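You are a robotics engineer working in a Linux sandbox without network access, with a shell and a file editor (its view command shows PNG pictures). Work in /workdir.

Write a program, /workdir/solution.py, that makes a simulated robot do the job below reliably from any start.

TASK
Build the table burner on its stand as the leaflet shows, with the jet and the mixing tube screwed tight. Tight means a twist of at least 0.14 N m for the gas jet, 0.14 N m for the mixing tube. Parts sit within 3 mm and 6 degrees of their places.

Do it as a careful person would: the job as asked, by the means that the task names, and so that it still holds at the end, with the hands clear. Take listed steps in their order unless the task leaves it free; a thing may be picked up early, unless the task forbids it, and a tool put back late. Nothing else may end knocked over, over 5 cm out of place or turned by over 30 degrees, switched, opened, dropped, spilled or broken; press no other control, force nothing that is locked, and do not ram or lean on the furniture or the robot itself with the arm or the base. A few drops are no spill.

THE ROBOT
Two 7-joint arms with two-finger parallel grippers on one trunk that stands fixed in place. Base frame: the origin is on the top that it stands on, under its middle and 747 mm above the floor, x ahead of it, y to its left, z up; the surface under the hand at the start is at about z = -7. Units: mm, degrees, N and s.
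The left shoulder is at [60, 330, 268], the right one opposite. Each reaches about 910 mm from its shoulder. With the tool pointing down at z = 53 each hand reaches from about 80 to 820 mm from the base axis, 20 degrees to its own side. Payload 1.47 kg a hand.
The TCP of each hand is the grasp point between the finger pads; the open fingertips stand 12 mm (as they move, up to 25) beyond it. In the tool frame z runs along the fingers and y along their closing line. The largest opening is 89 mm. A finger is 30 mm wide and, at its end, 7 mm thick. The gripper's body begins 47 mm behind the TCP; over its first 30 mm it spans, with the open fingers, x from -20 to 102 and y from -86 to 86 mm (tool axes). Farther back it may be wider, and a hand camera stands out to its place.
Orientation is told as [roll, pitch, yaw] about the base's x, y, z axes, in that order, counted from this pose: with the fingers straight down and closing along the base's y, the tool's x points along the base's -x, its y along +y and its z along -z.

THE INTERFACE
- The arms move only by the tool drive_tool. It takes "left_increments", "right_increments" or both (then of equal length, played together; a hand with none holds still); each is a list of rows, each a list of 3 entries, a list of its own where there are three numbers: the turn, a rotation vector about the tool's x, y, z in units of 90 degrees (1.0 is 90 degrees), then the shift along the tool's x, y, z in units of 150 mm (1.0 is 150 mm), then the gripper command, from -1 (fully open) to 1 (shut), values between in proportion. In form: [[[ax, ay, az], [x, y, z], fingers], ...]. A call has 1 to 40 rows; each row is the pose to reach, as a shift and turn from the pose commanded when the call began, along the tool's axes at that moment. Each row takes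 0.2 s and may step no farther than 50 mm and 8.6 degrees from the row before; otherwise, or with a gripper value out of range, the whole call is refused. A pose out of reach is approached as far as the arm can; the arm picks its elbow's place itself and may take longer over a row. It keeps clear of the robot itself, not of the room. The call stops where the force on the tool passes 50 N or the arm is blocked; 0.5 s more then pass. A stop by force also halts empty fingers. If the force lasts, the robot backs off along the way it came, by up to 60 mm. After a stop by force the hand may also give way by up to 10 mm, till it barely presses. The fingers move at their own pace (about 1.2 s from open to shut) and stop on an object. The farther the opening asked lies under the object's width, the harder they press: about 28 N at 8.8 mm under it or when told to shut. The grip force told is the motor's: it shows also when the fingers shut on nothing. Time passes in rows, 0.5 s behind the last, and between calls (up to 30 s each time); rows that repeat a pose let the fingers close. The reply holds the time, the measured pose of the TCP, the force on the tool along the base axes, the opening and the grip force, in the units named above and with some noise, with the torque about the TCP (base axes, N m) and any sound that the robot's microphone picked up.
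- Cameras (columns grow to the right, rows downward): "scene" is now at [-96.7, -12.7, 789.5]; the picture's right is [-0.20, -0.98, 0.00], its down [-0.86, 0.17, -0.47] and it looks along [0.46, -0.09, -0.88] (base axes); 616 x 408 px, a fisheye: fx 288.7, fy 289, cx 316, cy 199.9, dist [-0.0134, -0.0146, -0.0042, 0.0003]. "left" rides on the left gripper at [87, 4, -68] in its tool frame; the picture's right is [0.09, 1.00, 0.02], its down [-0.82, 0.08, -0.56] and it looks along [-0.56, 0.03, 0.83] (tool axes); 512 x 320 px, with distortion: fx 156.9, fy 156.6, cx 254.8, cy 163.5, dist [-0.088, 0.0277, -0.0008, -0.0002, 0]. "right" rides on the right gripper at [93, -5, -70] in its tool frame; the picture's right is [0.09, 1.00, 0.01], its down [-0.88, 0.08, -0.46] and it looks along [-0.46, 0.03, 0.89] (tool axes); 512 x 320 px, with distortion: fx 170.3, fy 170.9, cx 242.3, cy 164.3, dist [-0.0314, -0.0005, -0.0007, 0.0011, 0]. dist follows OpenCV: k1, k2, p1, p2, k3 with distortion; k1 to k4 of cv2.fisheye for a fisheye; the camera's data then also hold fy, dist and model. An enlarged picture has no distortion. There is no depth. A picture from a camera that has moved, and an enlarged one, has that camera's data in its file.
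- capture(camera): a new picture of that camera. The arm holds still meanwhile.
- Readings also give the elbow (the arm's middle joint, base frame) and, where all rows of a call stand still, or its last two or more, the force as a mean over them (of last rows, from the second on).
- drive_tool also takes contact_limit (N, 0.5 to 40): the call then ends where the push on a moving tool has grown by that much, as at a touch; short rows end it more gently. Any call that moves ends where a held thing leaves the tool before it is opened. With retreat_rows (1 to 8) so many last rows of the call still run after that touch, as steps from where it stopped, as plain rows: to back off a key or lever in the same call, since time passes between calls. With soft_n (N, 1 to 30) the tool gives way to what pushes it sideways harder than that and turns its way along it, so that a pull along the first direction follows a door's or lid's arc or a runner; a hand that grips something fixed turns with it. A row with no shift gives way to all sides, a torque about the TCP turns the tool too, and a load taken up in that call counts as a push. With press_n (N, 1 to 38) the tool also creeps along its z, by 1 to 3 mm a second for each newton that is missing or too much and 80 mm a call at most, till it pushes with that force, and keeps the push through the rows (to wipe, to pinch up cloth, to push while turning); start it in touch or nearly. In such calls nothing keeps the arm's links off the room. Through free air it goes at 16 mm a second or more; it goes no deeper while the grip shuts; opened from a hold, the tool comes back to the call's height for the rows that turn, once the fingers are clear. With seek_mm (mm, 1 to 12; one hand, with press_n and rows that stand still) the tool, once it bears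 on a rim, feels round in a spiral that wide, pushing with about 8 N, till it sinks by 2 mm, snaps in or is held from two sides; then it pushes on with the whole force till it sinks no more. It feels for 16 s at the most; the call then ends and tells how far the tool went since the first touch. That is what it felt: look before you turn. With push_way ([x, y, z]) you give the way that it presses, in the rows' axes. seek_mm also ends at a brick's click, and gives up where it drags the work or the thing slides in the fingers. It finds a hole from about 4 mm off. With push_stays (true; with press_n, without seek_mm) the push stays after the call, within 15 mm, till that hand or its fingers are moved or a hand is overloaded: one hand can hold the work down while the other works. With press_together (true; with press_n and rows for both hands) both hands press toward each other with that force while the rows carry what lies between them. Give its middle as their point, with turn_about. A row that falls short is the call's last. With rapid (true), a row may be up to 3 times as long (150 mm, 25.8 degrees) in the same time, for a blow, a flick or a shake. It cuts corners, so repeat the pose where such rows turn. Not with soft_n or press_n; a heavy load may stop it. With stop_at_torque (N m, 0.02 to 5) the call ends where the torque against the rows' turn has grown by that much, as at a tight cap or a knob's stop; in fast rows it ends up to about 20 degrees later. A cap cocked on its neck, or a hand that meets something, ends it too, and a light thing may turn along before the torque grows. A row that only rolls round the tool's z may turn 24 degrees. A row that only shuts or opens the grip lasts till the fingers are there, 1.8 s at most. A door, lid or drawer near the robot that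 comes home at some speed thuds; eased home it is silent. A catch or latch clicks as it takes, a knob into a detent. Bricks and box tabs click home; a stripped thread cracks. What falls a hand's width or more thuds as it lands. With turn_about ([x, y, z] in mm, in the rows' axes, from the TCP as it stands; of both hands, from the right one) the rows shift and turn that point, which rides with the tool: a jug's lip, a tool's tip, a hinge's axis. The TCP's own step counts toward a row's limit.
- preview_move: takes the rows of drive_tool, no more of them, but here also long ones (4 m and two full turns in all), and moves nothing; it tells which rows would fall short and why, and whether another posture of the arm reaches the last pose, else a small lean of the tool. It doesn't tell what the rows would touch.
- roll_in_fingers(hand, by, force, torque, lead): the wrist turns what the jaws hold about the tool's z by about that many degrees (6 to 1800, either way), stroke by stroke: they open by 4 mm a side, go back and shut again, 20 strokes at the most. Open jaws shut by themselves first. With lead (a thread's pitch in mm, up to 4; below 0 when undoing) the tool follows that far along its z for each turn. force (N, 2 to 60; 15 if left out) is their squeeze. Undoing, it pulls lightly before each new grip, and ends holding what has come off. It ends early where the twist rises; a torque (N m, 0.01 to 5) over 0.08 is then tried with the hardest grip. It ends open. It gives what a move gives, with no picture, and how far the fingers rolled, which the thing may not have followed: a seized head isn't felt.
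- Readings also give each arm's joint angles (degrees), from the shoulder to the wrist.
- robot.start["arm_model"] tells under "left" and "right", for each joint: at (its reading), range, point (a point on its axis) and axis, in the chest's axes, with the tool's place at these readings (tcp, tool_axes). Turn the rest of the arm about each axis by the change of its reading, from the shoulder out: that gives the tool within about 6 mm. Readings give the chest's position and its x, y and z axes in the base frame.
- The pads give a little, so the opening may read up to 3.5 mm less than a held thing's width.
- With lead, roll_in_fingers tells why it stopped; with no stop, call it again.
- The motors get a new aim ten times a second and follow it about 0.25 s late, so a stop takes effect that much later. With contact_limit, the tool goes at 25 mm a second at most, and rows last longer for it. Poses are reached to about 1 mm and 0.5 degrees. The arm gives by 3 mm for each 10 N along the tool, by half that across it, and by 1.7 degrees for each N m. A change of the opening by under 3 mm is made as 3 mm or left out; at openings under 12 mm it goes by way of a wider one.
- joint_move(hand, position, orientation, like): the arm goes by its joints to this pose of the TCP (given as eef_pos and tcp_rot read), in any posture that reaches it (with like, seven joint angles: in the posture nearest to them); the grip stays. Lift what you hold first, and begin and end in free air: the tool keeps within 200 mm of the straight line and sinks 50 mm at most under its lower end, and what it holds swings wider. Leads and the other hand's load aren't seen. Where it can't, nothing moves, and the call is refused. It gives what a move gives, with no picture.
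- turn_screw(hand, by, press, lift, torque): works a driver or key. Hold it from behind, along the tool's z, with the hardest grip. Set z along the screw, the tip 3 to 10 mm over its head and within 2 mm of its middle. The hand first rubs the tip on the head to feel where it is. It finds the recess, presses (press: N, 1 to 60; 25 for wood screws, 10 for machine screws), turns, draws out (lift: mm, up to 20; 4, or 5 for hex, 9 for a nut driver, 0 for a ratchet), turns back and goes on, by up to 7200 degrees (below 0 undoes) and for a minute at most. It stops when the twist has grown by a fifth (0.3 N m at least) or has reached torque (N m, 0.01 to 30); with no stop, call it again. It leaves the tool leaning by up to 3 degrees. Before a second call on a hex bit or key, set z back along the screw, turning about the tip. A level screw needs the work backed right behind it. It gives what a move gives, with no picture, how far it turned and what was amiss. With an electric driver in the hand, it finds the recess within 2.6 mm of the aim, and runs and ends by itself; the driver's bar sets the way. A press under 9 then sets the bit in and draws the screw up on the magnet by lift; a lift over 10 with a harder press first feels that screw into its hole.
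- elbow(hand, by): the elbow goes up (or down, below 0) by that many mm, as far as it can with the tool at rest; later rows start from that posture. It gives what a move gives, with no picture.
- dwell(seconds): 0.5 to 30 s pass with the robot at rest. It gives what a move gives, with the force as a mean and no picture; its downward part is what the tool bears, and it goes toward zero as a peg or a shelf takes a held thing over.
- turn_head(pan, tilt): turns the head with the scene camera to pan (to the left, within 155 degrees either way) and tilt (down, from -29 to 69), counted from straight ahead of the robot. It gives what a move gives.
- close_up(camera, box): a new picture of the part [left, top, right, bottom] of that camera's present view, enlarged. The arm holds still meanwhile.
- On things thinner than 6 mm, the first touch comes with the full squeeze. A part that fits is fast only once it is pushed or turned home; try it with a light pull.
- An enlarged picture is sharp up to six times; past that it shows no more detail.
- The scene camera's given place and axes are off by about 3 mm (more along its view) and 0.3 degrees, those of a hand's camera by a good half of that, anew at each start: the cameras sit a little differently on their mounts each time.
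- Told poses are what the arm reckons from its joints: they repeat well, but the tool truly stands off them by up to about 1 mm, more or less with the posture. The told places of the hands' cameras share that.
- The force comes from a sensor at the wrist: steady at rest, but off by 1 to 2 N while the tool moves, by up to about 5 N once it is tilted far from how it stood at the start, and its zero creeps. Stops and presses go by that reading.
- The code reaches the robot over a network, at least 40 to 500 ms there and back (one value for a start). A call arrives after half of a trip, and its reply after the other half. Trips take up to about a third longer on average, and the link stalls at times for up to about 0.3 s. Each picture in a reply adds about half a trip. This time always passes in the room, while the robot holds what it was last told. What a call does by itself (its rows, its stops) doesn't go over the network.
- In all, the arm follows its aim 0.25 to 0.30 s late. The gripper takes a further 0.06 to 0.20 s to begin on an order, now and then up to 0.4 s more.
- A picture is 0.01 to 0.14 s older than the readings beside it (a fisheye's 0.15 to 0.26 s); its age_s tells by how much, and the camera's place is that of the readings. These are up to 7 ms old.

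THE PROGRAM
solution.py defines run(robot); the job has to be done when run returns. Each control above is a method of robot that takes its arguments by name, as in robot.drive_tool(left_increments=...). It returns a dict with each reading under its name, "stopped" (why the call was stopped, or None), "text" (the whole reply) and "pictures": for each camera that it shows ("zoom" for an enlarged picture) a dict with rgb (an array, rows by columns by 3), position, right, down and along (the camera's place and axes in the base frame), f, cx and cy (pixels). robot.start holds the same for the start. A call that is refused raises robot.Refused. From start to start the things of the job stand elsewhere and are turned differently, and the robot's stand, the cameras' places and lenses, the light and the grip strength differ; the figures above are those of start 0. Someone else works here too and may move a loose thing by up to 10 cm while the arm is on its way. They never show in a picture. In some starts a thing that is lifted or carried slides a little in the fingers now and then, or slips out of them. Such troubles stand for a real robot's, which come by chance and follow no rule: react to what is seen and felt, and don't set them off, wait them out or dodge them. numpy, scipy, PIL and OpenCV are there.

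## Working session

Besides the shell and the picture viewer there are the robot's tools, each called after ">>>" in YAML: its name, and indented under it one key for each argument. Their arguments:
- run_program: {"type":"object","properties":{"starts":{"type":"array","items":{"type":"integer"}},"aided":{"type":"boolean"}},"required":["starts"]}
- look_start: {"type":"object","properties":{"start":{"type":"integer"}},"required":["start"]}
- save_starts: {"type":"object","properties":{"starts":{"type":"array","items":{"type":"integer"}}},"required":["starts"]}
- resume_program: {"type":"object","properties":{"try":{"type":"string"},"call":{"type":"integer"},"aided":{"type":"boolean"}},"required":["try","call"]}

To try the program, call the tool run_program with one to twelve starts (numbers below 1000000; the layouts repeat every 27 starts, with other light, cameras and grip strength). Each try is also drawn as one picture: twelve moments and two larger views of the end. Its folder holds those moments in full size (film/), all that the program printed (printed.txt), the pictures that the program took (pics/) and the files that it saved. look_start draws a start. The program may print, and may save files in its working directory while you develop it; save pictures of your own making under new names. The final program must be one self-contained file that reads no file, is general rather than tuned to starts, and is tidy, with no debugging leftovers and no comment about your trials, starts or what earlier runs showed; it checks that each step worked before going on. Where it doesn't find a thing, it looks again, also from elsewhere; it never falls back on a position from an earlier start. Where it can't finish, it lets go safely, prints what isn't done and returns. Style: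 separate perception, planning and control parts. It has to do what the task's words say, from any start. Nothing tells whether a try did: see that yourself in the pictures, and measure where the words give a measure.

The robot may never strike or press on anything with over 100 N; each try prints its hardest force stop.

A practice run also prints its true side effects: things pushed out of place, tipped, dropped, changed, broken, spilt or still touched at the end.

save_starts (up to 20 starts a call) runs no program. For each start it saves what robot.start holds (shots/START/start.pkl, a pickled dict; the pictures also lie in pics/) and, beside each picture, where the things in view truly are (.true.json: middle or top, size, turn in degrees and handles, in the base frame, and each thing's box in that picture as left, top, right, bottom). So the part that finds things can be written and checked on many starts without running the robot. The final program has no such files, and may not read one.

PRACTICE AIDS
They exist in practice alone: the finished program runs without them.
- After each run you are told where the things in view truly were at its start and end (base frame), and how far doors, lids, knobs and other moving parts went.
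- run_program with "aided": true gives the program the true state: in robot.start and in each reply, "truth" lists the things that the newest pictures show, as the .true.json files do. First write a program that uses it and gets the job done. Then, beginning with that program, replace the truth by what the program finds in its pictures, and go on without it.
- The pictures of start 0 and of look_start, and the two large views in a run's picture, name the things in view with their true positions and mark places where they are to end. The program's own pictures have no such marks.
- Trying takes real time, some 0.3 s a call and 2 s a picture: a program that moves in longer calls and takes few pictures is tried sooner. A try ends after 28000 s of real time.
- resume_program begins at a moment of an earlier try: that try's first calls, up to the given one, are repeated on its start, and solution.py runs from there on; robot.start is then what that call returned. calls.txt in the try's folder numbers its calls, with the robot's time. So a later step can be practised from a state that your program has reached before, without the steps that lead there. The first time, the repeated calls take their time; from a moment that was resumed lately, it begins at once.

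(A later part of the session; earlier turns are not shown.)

View /tmp/o.png

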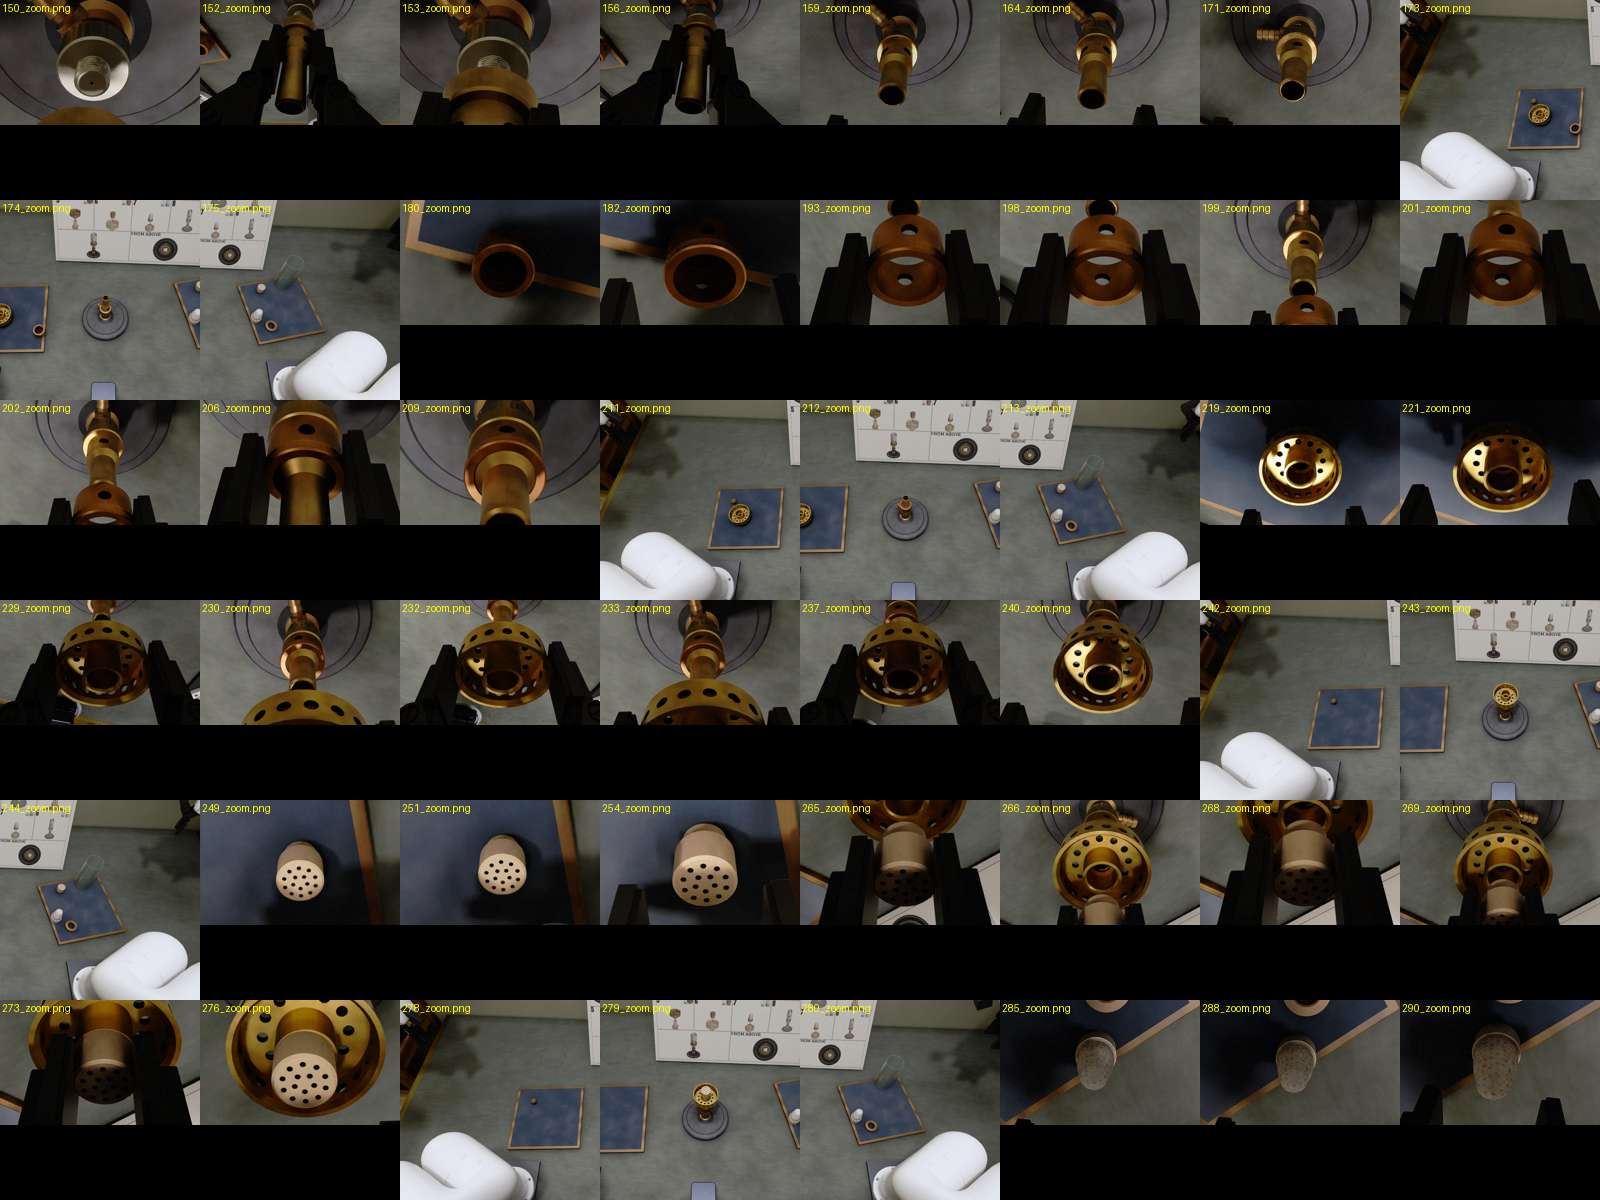

